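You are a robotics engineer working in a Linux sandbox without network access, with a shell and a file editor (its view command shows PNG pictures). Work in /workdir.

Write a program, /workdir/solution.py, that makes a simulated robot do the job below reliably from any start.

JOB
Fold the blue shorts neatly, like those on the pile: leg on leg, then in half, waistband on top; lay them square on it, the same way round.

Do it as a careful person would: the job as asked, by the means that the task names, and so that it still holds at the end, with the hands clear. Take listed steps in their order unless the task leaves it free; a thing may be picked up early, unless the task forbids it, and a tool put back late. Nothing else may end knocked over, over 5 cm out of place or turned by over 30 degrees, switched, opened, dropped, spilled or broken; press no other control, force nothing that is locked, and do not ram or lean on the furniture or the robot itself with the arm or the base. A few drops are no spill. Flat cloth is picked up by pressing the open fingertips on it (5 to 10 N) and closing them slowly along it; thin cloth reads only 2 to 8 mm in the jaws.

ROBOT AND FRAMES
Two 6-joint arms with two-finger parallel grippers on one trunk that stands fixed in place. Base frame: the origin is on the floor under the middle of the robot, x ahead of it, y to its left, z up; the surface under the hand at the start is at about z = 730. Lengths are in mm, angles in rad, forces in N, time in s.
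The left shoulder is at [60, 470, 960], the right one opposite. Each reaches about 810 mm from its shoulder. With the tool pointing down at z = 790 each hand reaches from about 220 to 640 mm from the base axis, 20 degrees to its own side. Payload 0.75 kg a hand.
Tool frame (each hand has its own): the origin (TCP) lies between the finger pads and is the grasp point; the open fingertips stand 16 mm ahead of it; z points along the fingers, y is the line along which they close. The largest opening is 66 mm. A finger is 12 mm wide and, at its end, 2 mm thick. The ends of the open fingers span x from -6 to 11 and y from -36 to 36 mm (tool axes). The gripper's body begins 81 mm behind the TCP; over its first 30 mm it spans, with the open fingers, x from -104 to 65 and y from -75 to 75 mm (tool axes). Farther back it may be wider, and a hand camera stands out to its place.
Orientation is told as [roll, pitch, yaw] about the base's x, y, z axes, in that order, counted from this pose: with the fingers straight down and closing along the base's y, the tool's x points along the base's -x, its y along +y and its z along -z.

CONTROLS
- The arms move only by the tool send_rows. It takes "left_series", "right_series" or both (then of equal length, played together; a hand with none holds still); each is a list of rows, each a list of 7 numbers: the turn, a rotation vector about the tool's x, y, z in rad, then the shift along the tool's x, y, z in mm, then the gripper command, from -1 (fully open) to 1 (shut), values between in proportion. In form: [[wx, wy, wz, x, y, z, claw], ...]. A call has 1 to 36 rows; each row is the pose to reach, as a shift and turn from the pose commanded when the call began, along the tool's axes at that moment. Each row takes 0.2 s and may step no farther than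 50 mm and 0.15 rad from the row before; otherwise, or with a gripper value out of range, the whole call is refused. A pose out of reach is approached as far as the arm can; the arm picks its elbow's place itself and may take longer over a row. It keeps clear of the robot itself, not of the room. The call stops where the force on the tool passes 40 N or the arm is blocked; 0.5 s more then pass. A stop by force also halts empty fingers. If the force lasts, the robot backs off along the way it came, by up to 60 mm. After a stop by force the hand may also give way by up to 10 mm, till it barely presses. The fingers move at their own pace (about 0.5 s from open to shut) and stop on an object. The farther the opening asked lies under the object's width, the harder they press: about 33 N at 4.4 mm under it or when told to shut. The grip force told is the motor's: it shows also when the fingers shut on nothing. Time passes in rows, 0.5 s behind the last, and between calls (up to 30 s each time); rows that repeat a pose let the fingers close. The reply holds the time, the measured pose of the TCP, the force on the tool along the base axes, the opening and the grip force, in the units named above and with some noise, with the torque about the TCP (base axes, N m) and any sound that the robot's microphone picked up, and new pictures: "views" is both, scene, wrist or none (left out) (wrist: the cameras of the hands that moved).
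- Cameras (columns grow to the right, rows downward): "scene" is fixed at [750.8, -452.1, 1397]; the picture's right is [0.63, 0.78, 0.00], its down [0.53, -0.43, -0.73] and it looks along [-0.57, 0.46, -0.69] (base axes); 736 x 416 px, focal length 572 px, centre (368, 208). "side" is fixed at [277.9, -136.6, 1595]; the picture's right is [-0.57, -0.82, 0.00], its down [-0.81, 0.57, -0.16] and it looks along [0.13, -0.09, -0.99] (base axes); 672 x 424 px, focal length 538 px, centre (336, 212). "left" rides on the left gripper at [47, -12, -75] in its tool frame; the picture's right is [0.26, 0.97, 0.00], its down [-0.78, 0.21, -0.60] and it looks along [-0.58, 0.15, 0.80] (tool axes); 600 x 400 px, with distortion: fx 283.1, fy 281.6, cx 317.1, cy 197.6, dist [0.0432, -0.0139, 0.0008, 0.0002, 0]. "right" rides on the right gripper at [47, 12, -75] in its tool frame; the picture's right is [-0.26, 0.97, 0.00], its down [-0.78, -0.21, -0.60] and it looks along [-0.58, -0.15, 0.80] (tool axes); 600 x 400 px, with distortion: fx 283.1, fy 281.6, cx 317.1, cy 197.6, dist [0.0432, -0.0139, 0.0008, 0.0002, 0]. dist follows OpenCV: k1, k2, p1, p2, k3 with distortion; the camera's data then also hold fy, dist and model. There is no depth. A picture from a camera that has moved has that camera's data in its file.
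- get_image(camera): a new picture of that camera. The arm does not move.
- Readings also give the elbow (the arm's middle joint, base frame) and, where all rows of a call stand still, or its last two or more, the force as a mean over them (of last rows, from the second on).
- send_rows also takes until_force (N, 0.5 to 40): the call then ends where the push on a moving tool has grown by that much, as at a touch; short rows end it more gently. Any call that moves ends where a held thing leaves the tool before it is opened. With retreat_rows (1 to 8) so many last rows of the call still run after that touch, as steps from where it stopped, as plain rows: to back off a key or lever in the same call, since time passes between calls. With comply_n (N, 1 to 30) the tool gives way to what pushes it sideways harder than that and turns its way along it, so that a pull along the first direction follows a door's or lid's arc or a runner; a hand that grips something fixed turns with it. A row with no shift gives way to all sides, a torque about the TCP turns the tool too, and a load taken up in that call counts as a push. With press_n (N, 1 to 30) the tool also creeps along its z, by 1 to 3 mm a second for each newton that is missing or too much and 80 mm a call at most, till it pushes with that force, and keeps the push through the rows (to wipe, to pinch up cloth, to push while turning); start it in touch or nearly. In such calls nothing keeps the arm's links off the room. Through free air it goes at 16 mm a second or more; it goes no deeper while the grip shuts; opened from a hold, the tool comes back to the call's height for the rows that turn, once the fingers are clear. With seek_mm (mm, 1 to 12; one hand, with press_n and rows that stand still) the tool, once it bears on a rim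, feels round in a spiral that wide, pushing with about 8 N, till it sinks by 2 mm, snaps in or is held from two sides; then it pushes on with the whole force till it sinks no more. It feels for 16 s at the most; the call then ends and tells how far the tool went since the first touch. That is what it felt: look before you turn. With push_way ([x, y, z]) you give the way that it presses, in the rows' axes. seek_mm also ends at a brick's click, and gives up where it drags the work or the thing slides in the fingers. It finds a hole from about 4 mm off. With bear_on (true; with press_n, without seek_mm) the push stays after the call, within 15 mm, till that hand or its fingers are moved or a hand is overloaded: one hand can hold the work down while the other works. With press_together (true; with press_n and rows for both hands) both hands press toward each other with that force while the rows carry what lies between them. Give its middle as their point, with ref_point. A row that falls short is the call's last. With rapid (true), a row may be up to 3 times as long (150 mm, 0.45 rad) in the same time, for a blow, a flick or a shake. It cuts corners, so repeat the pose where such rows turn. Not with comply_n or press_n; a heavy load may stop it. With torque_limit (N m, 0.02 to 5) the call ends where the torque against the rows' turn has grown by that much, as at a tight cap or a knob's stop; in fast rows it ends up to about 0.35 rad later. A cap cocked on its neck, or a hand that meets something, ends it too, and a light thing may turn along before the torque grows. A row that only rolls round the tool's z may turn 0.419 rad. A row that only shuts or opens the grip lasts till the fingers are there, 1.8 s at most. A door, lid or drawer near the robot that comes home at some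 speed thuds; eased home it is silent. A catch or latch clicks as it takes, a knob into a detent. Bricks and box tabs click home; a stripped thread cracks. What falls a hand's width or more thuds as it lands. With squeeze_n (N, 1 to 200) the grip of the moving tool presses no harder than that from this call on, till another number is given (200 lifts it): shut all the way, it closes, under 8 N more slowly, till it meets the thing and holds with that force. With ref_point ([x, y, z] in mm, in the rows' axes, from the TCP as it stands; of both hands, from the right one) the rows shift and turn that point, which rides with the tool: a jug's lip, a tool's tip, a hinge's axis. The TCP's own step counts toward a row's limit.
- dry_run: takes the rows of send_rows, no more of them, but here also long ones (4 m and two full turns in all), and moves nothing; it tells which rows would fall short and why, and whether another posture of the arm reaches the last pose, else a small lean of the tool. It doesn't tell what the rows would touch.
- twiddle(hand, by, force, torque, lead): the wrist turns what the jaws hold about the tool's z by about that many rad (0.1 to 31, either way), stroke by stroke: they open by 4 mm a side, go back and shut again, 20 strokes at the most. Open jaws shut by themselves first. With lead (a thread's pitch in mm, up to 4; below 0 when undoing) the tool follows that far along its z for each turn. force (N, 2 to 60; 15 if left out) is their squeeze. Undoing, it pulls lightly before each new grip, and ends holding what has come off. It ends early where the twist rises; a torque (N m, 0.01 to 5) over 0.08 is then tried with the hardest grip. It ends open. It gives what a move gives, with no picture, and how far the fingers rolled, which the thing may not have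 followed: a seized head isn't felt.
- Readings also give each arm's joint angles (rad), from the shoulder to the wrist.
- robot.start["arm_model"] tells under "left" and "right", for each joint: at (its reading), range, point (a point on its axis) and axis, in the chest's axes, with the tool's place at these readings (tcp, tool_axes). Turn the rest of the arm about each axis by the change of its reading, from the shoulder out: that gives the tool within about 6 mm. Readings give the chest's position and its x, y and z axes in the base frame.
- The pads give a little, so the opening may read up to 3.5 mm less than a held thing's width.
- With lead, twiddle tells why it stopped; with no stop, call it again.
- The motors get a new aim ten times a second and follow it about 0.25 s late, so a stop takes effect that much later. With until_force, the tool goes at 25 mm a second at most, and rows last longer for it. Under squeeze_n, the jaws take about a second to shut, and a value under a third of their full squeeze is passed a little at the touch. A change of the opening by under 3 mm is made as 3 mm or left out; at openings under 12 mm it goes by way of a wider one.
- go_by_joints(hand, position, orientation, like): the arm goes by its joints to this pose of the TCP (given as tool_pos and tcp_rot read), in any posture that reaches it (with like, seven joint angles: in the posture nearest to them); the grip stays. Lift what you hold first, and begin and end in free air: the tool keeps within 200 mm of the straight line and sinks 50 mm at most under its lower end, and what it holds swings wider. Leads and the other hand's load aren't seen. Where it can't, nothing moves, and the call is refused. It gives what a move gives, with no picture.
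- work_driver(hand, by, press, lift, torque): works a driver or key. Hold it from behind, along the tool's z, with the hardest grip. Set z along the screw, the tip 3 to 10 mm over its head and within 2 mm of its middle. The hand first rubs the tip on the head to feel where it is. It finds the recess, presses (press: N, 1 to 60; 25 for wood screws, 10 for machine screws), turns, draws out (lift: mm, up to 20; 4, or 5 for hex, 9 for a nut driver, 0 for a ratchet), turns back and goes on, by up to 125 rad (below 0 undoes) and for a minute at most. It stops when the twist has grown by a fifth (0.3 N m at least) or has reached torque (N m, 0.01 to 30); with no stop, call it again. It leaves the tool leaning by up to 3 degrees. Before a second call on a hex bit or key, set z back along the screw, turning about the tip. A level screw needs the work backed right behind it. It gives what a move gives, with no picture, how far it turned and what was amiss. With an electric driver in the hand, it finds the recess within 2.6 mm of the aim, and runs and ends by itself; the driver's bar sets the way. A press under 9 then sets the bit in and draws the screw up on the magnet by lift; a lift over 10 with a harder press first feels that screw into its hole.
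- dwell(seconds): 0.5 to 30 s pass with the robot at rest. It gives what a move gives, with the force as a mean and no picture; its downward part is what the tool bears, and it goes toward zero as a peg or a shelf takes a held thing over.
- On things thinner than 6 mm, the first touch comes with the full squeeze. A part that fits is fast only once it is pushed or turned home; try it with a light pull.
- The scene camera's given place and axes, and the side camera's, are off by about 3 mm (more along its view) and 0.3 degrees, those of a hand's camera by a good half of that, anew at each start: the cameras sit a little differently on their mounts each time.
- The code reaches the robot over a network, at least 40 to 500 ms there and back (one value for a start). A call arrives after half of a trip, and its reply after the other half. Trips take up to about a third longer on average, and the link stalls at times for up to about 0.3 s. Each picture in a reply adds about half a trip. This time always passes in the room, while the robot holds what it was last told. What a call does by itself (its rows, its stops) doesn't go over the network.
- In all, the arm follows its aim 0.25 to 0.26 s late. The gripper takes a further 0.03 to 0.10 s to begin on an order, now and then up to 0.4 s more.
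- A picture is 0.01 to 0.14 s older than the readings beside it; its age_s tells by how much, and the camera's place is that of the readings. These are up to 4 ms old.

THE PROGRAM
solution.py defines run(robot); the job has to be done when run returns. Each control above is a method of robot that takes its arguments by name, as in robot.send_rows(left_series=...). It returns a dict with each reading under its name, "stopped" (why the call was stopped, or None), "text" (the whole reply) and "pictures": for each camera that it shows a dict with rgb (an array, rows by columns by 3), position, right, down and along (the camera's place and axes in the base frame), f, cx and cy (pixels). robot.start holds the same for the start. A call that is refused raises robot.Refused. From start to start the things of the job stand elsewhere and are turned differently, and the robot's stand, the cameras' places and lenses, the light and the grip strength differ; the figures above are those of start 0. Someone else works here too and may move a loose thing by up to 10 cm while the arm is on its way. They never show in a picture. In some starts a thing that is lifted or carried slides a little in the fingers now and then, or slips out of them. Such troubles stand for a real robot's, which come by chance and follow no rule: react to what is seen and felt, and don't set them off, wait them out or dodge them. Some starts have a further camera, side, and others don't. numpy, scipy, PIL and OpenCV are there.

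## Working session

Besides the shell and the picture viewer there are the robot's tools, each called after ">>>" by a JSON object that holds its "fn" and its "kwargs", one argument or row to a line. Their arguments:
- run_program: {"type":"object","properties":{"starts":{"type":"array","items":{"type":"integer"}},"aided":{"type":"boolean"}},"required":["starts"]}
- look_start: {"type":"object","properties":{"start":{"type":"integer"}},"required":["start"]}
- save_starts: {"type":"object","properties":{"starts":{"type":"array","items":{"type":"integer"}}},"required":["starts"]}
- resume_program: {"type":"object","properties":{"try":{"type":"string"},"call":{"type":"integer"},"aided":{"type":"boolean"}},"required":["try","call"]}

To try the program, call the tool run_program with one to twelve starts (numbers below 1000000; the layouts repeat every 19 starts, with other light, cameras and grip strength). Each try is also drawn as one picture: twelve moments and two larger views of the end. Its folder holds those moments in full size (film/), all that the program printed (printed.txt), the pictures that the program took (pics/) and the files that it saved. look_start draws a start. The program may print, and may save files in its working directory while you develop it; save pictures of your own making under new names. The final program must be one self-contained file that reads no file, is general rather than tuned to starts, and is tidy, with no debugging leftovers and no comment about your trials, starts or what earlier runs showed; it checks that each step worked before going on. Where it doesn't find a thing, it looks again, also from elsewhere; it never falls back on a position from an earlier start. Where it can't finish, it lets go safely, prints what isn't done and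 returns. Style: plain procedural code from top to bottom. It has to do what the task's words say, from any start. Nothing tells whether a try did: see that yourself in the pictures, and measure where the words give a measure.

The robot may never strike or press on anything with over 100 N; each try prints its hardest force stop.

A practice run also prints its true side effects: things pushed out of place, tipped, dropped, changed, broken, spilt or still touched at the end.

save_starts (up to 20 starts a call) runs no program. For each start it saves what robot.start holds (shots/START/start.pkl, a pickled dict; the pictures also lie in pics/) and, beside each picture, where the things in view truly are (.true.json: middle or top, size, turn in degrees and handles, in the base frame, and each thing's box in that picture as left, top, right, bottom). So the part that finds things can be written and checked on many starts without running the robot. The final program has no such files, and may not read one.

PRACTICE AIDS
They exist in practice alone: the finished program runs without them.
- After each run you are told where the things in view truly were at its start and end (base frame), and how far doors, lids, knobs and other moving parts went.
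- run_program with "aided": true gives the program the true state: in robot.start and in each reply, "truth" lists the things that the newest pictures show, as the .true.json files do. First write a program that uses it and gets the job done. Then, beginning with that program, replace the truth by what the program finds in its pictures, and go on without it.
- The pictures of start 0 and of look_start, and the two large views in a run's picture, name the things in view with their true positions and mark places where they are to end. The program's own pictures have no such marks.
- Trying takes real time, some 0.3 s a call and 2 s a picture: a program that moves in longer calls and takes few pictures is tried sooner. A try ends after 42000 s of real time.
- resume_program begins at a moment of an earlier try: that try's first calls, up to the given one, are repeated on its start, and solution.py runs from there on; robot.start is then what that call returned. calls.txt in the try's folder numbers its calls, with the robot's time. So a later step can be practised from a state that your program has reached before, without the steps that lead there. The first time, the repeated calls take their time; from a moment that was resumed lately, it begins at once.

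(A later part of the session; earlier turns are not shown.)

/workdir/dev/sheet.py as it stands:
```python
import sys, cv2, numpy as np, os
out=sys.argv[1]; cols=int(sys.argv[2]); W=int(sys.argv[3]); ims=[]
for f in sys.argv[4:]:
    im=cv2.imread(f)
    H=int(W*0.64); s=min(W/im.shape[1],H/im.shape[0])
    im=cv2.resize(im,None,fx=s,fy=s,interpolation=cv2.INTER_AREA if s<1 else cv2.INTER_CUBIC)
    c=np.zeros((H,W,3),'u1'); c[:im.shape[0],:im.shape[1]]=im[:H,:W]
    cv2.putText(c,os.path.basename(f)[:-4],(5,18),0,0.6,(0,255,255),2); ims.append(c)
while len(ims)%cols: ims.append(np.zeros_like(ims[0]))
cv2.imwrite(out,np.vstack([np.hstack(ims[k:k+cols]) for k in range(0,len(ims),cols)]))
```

View /workdir/pics/t.png

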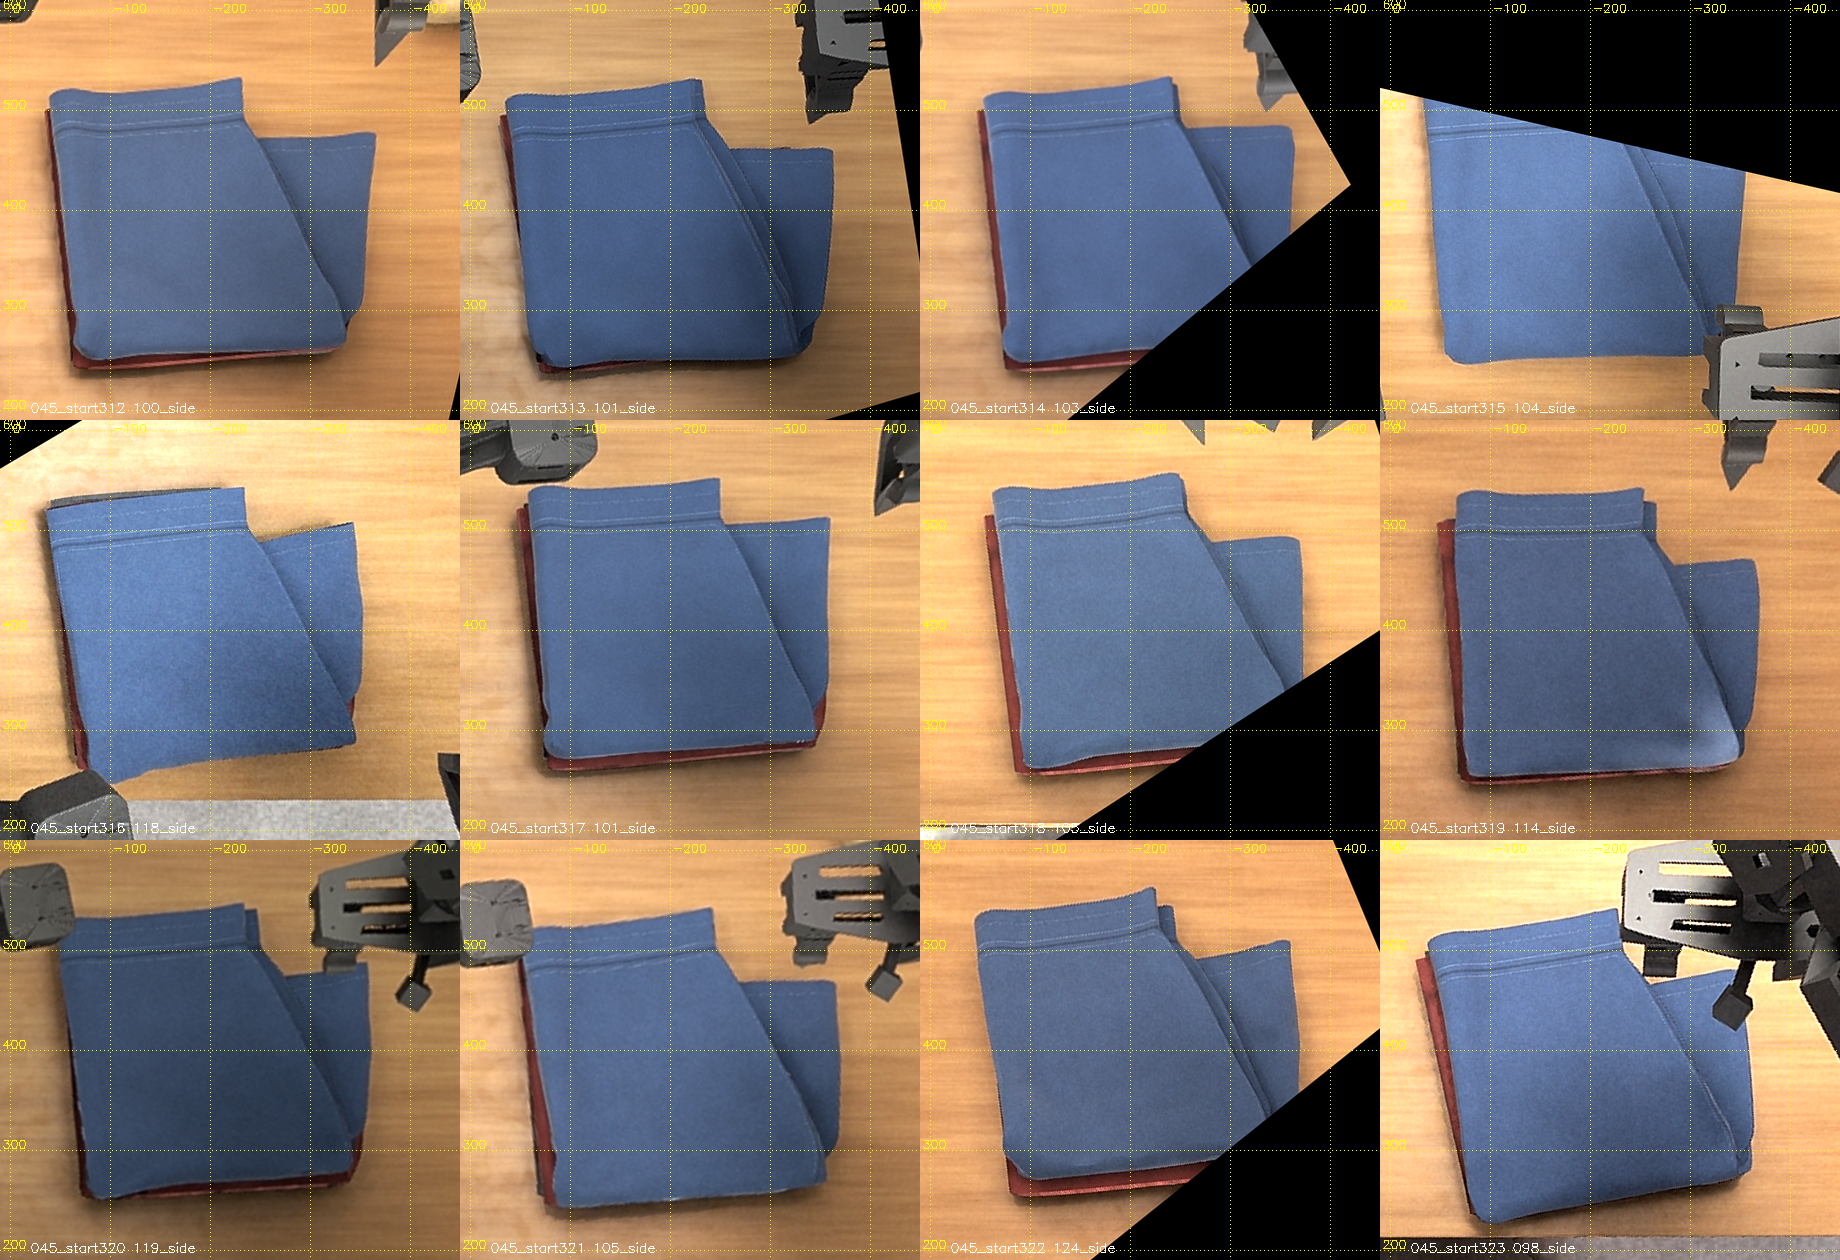

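View /workdir/pics/e_side.png

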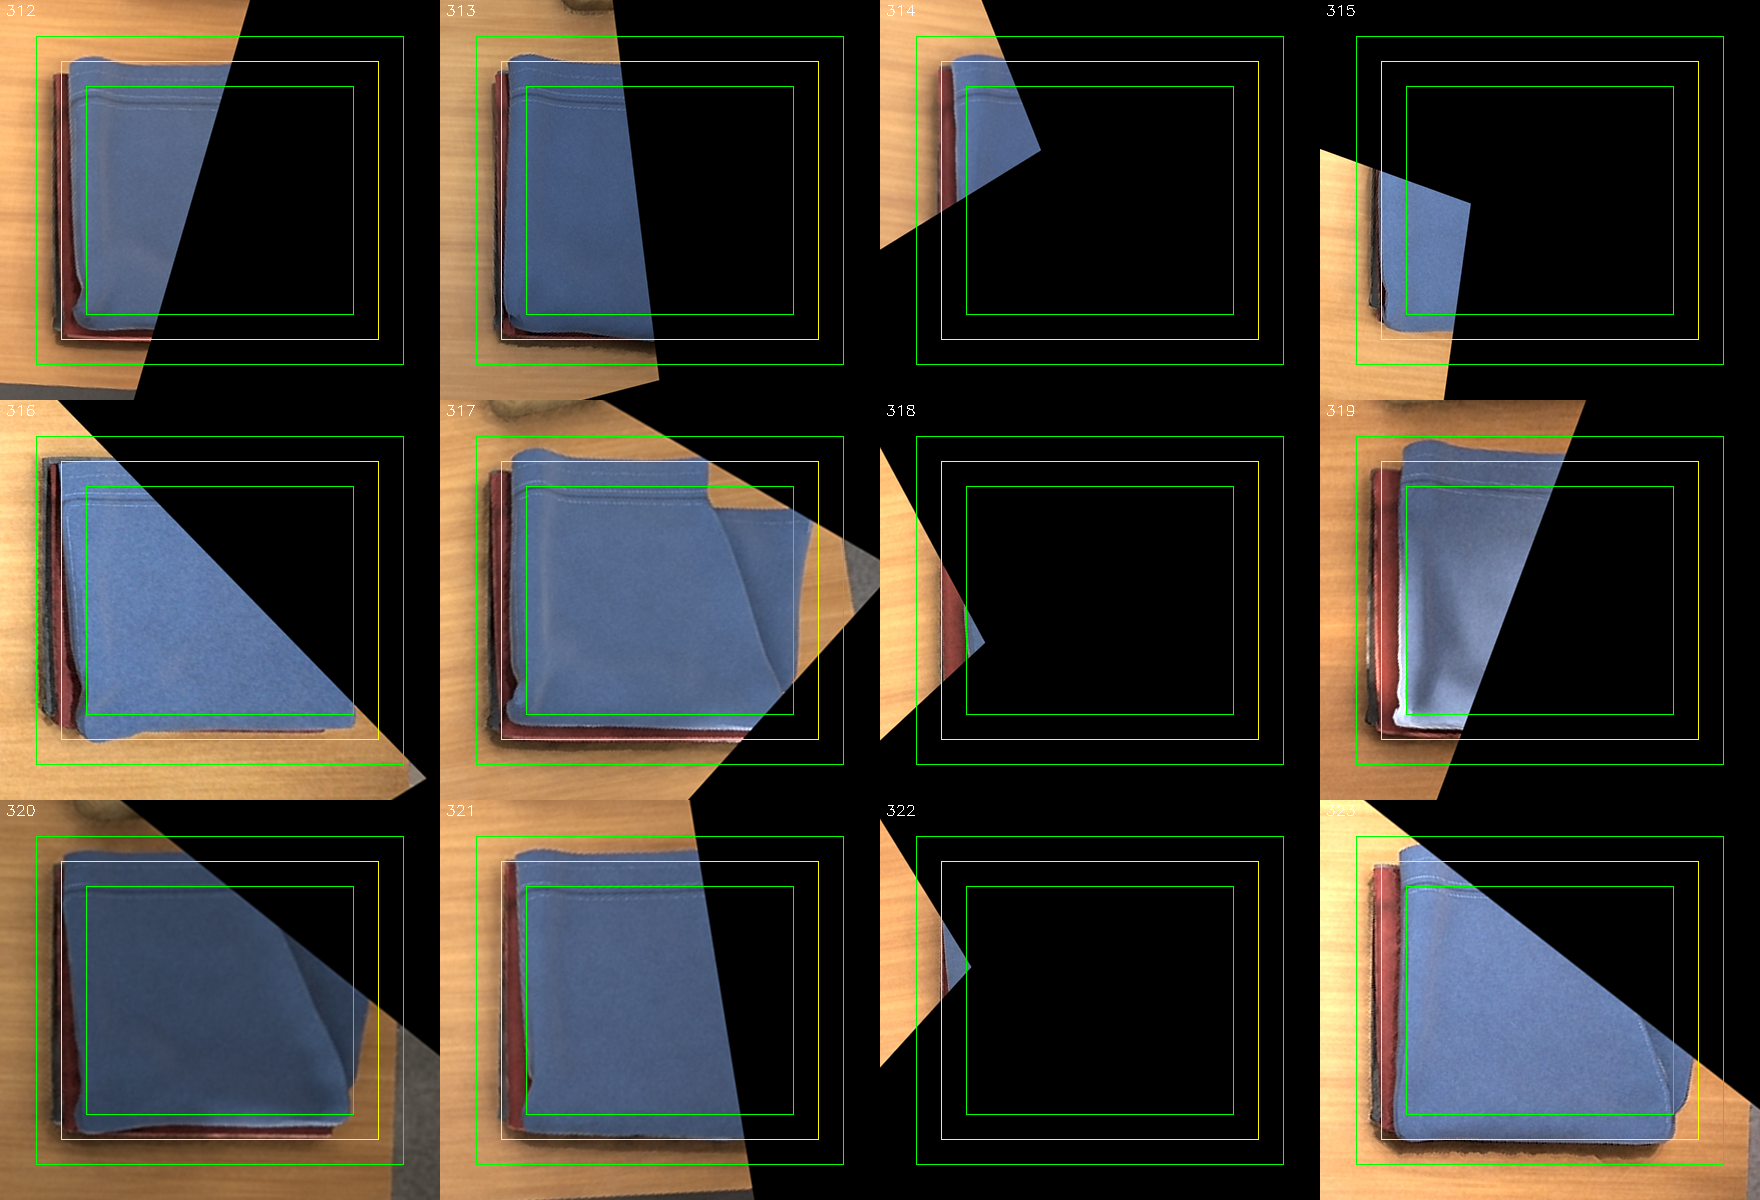

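View /workdir/pics/e1.png

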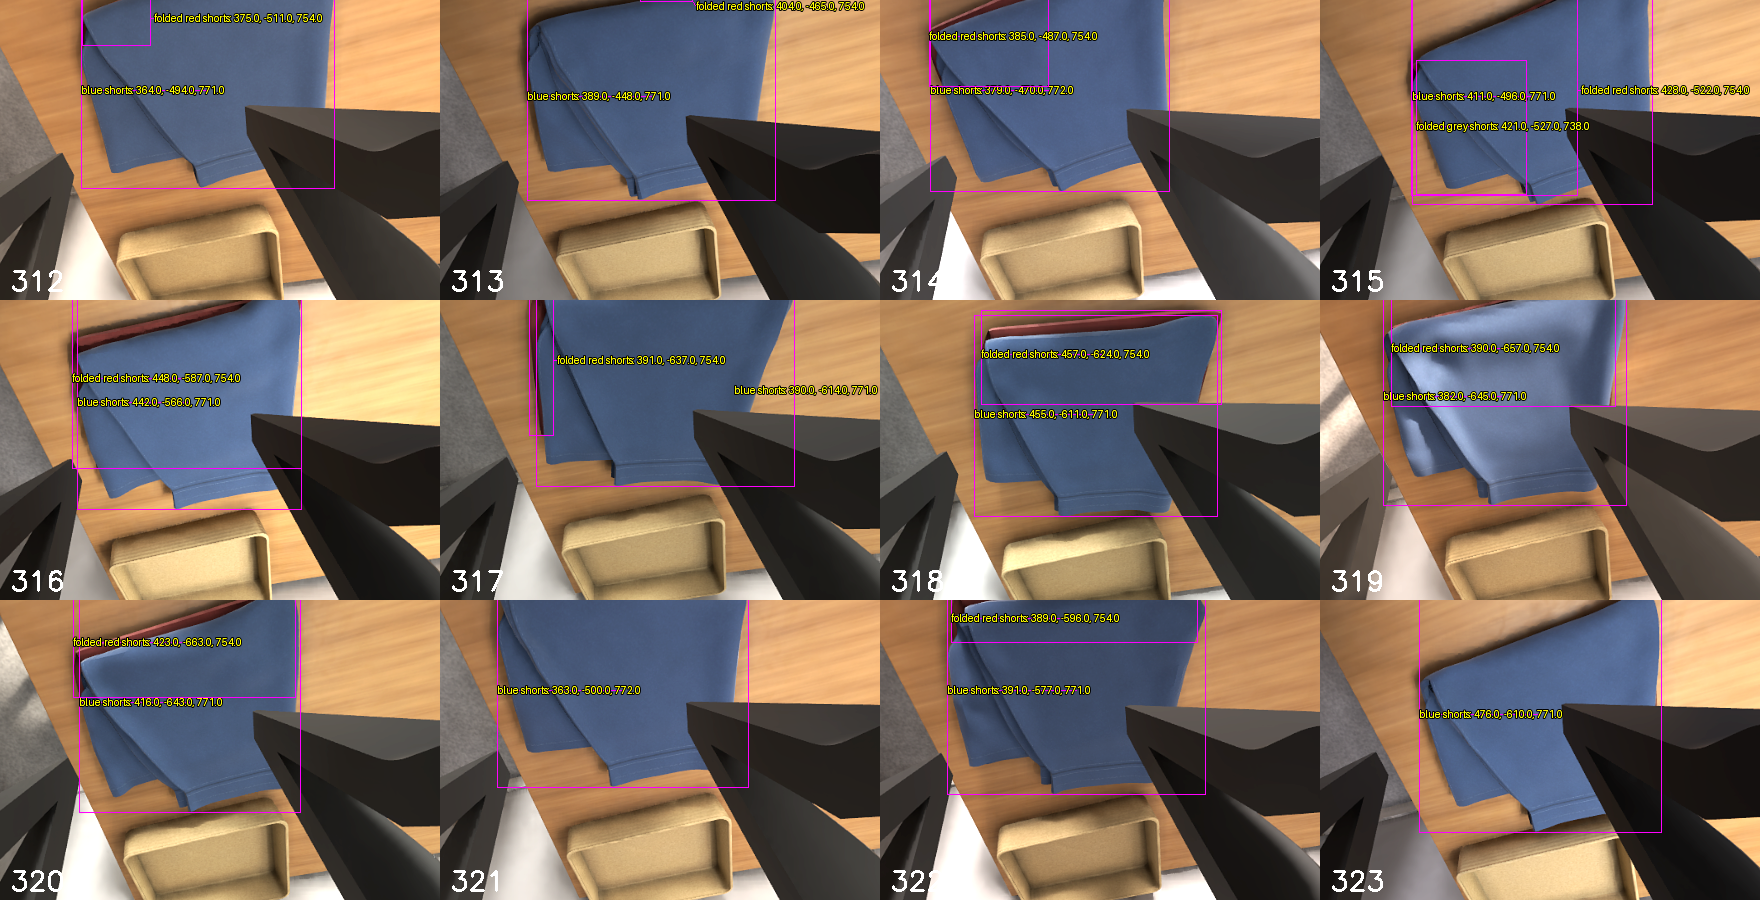

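```bash
cd /workdir && p=runs/044_start311/pics && python dev/sheet.py pics/s.png 3 600 $p/045_left.png $p/045_right.png $p/047_side.png $p/055_right.png $p/057_side.png $p/081_right.png $p/087_right.png $p/088_scene.png $p/100_right.png; cmp solution.py runs/045_start323/solution.py && cmp solution.py runs/044_start300/solution.py && echo "same file as tested"; grep -nE "open\(|truth|pickle|import |np\.(load|save)|imwrite|imread" solution.py
```

```text
same file as tested
12:import cv2
13:import numpy as np
14:from scipy.optimize import least_squares
15:from scipy.spatial.transform import Rotation
```

View /workdir/pics/s.png

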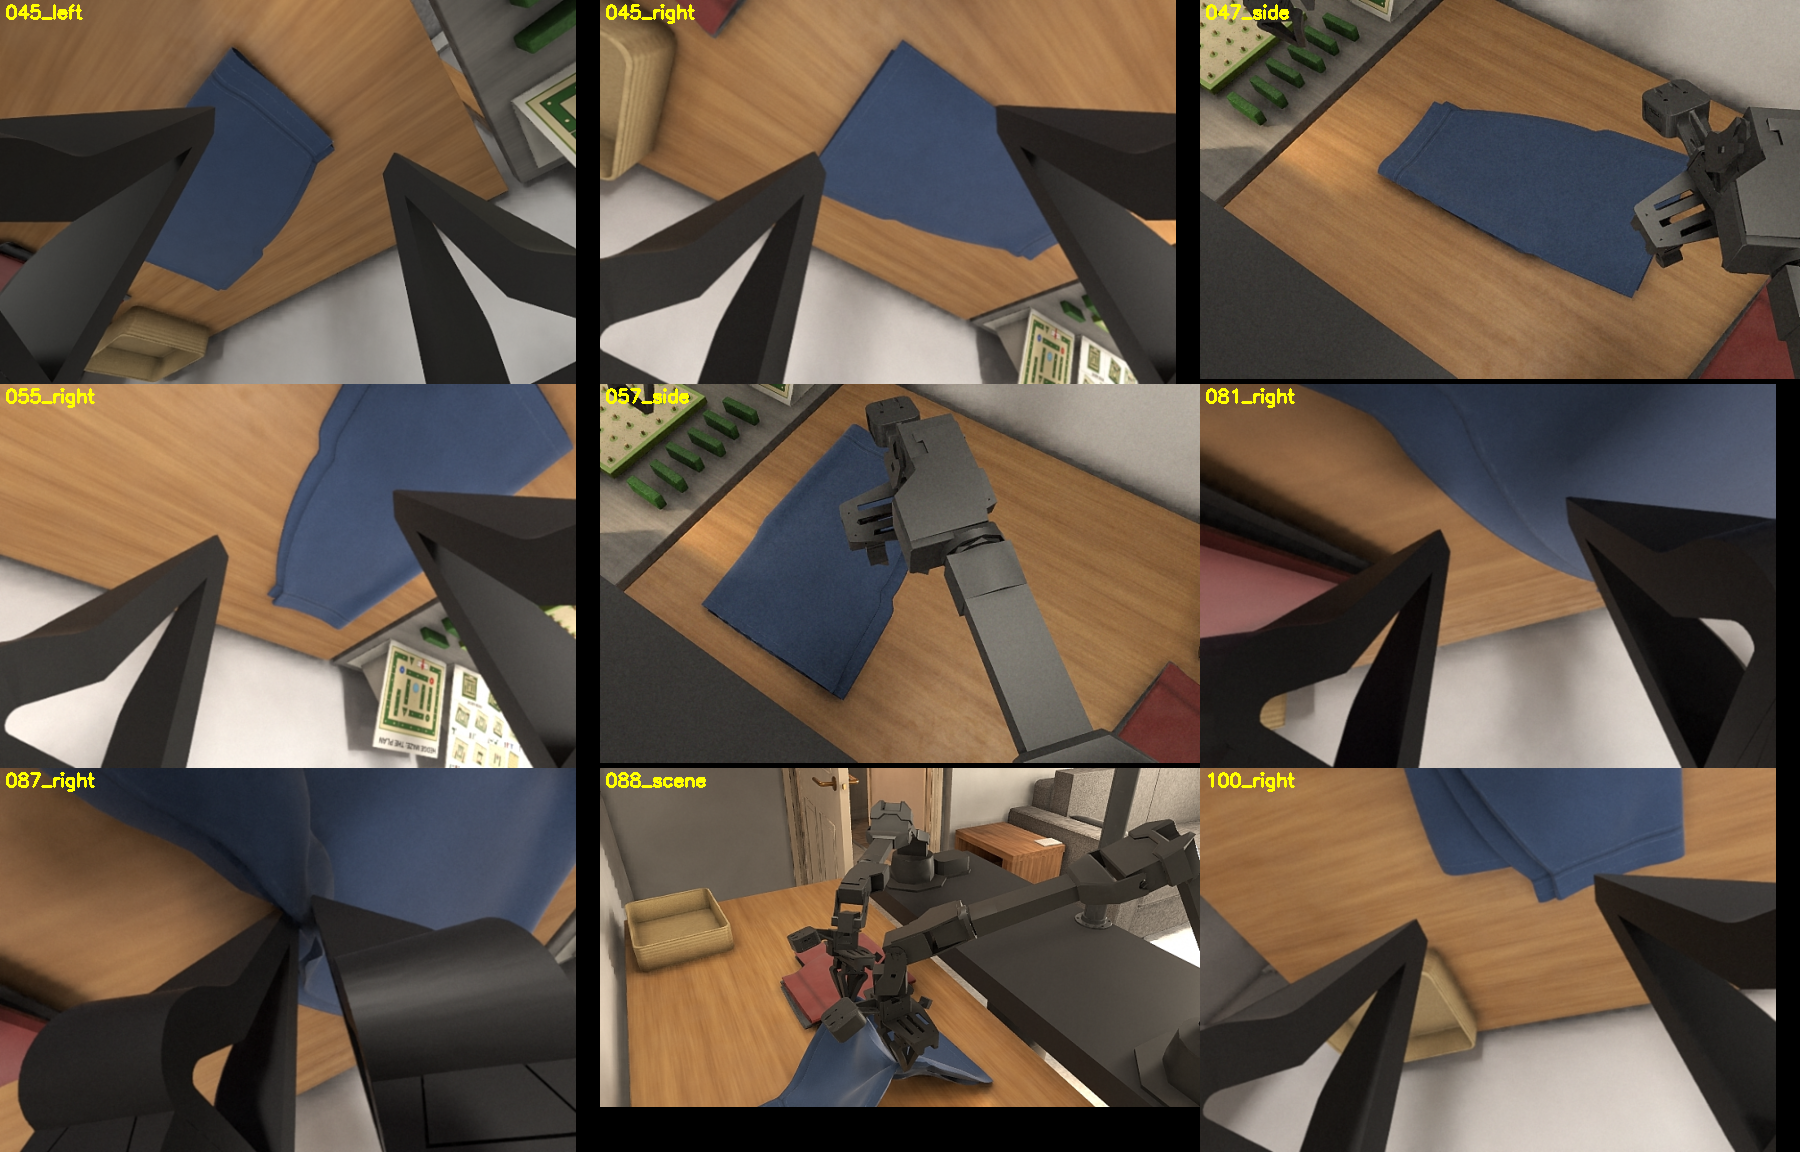

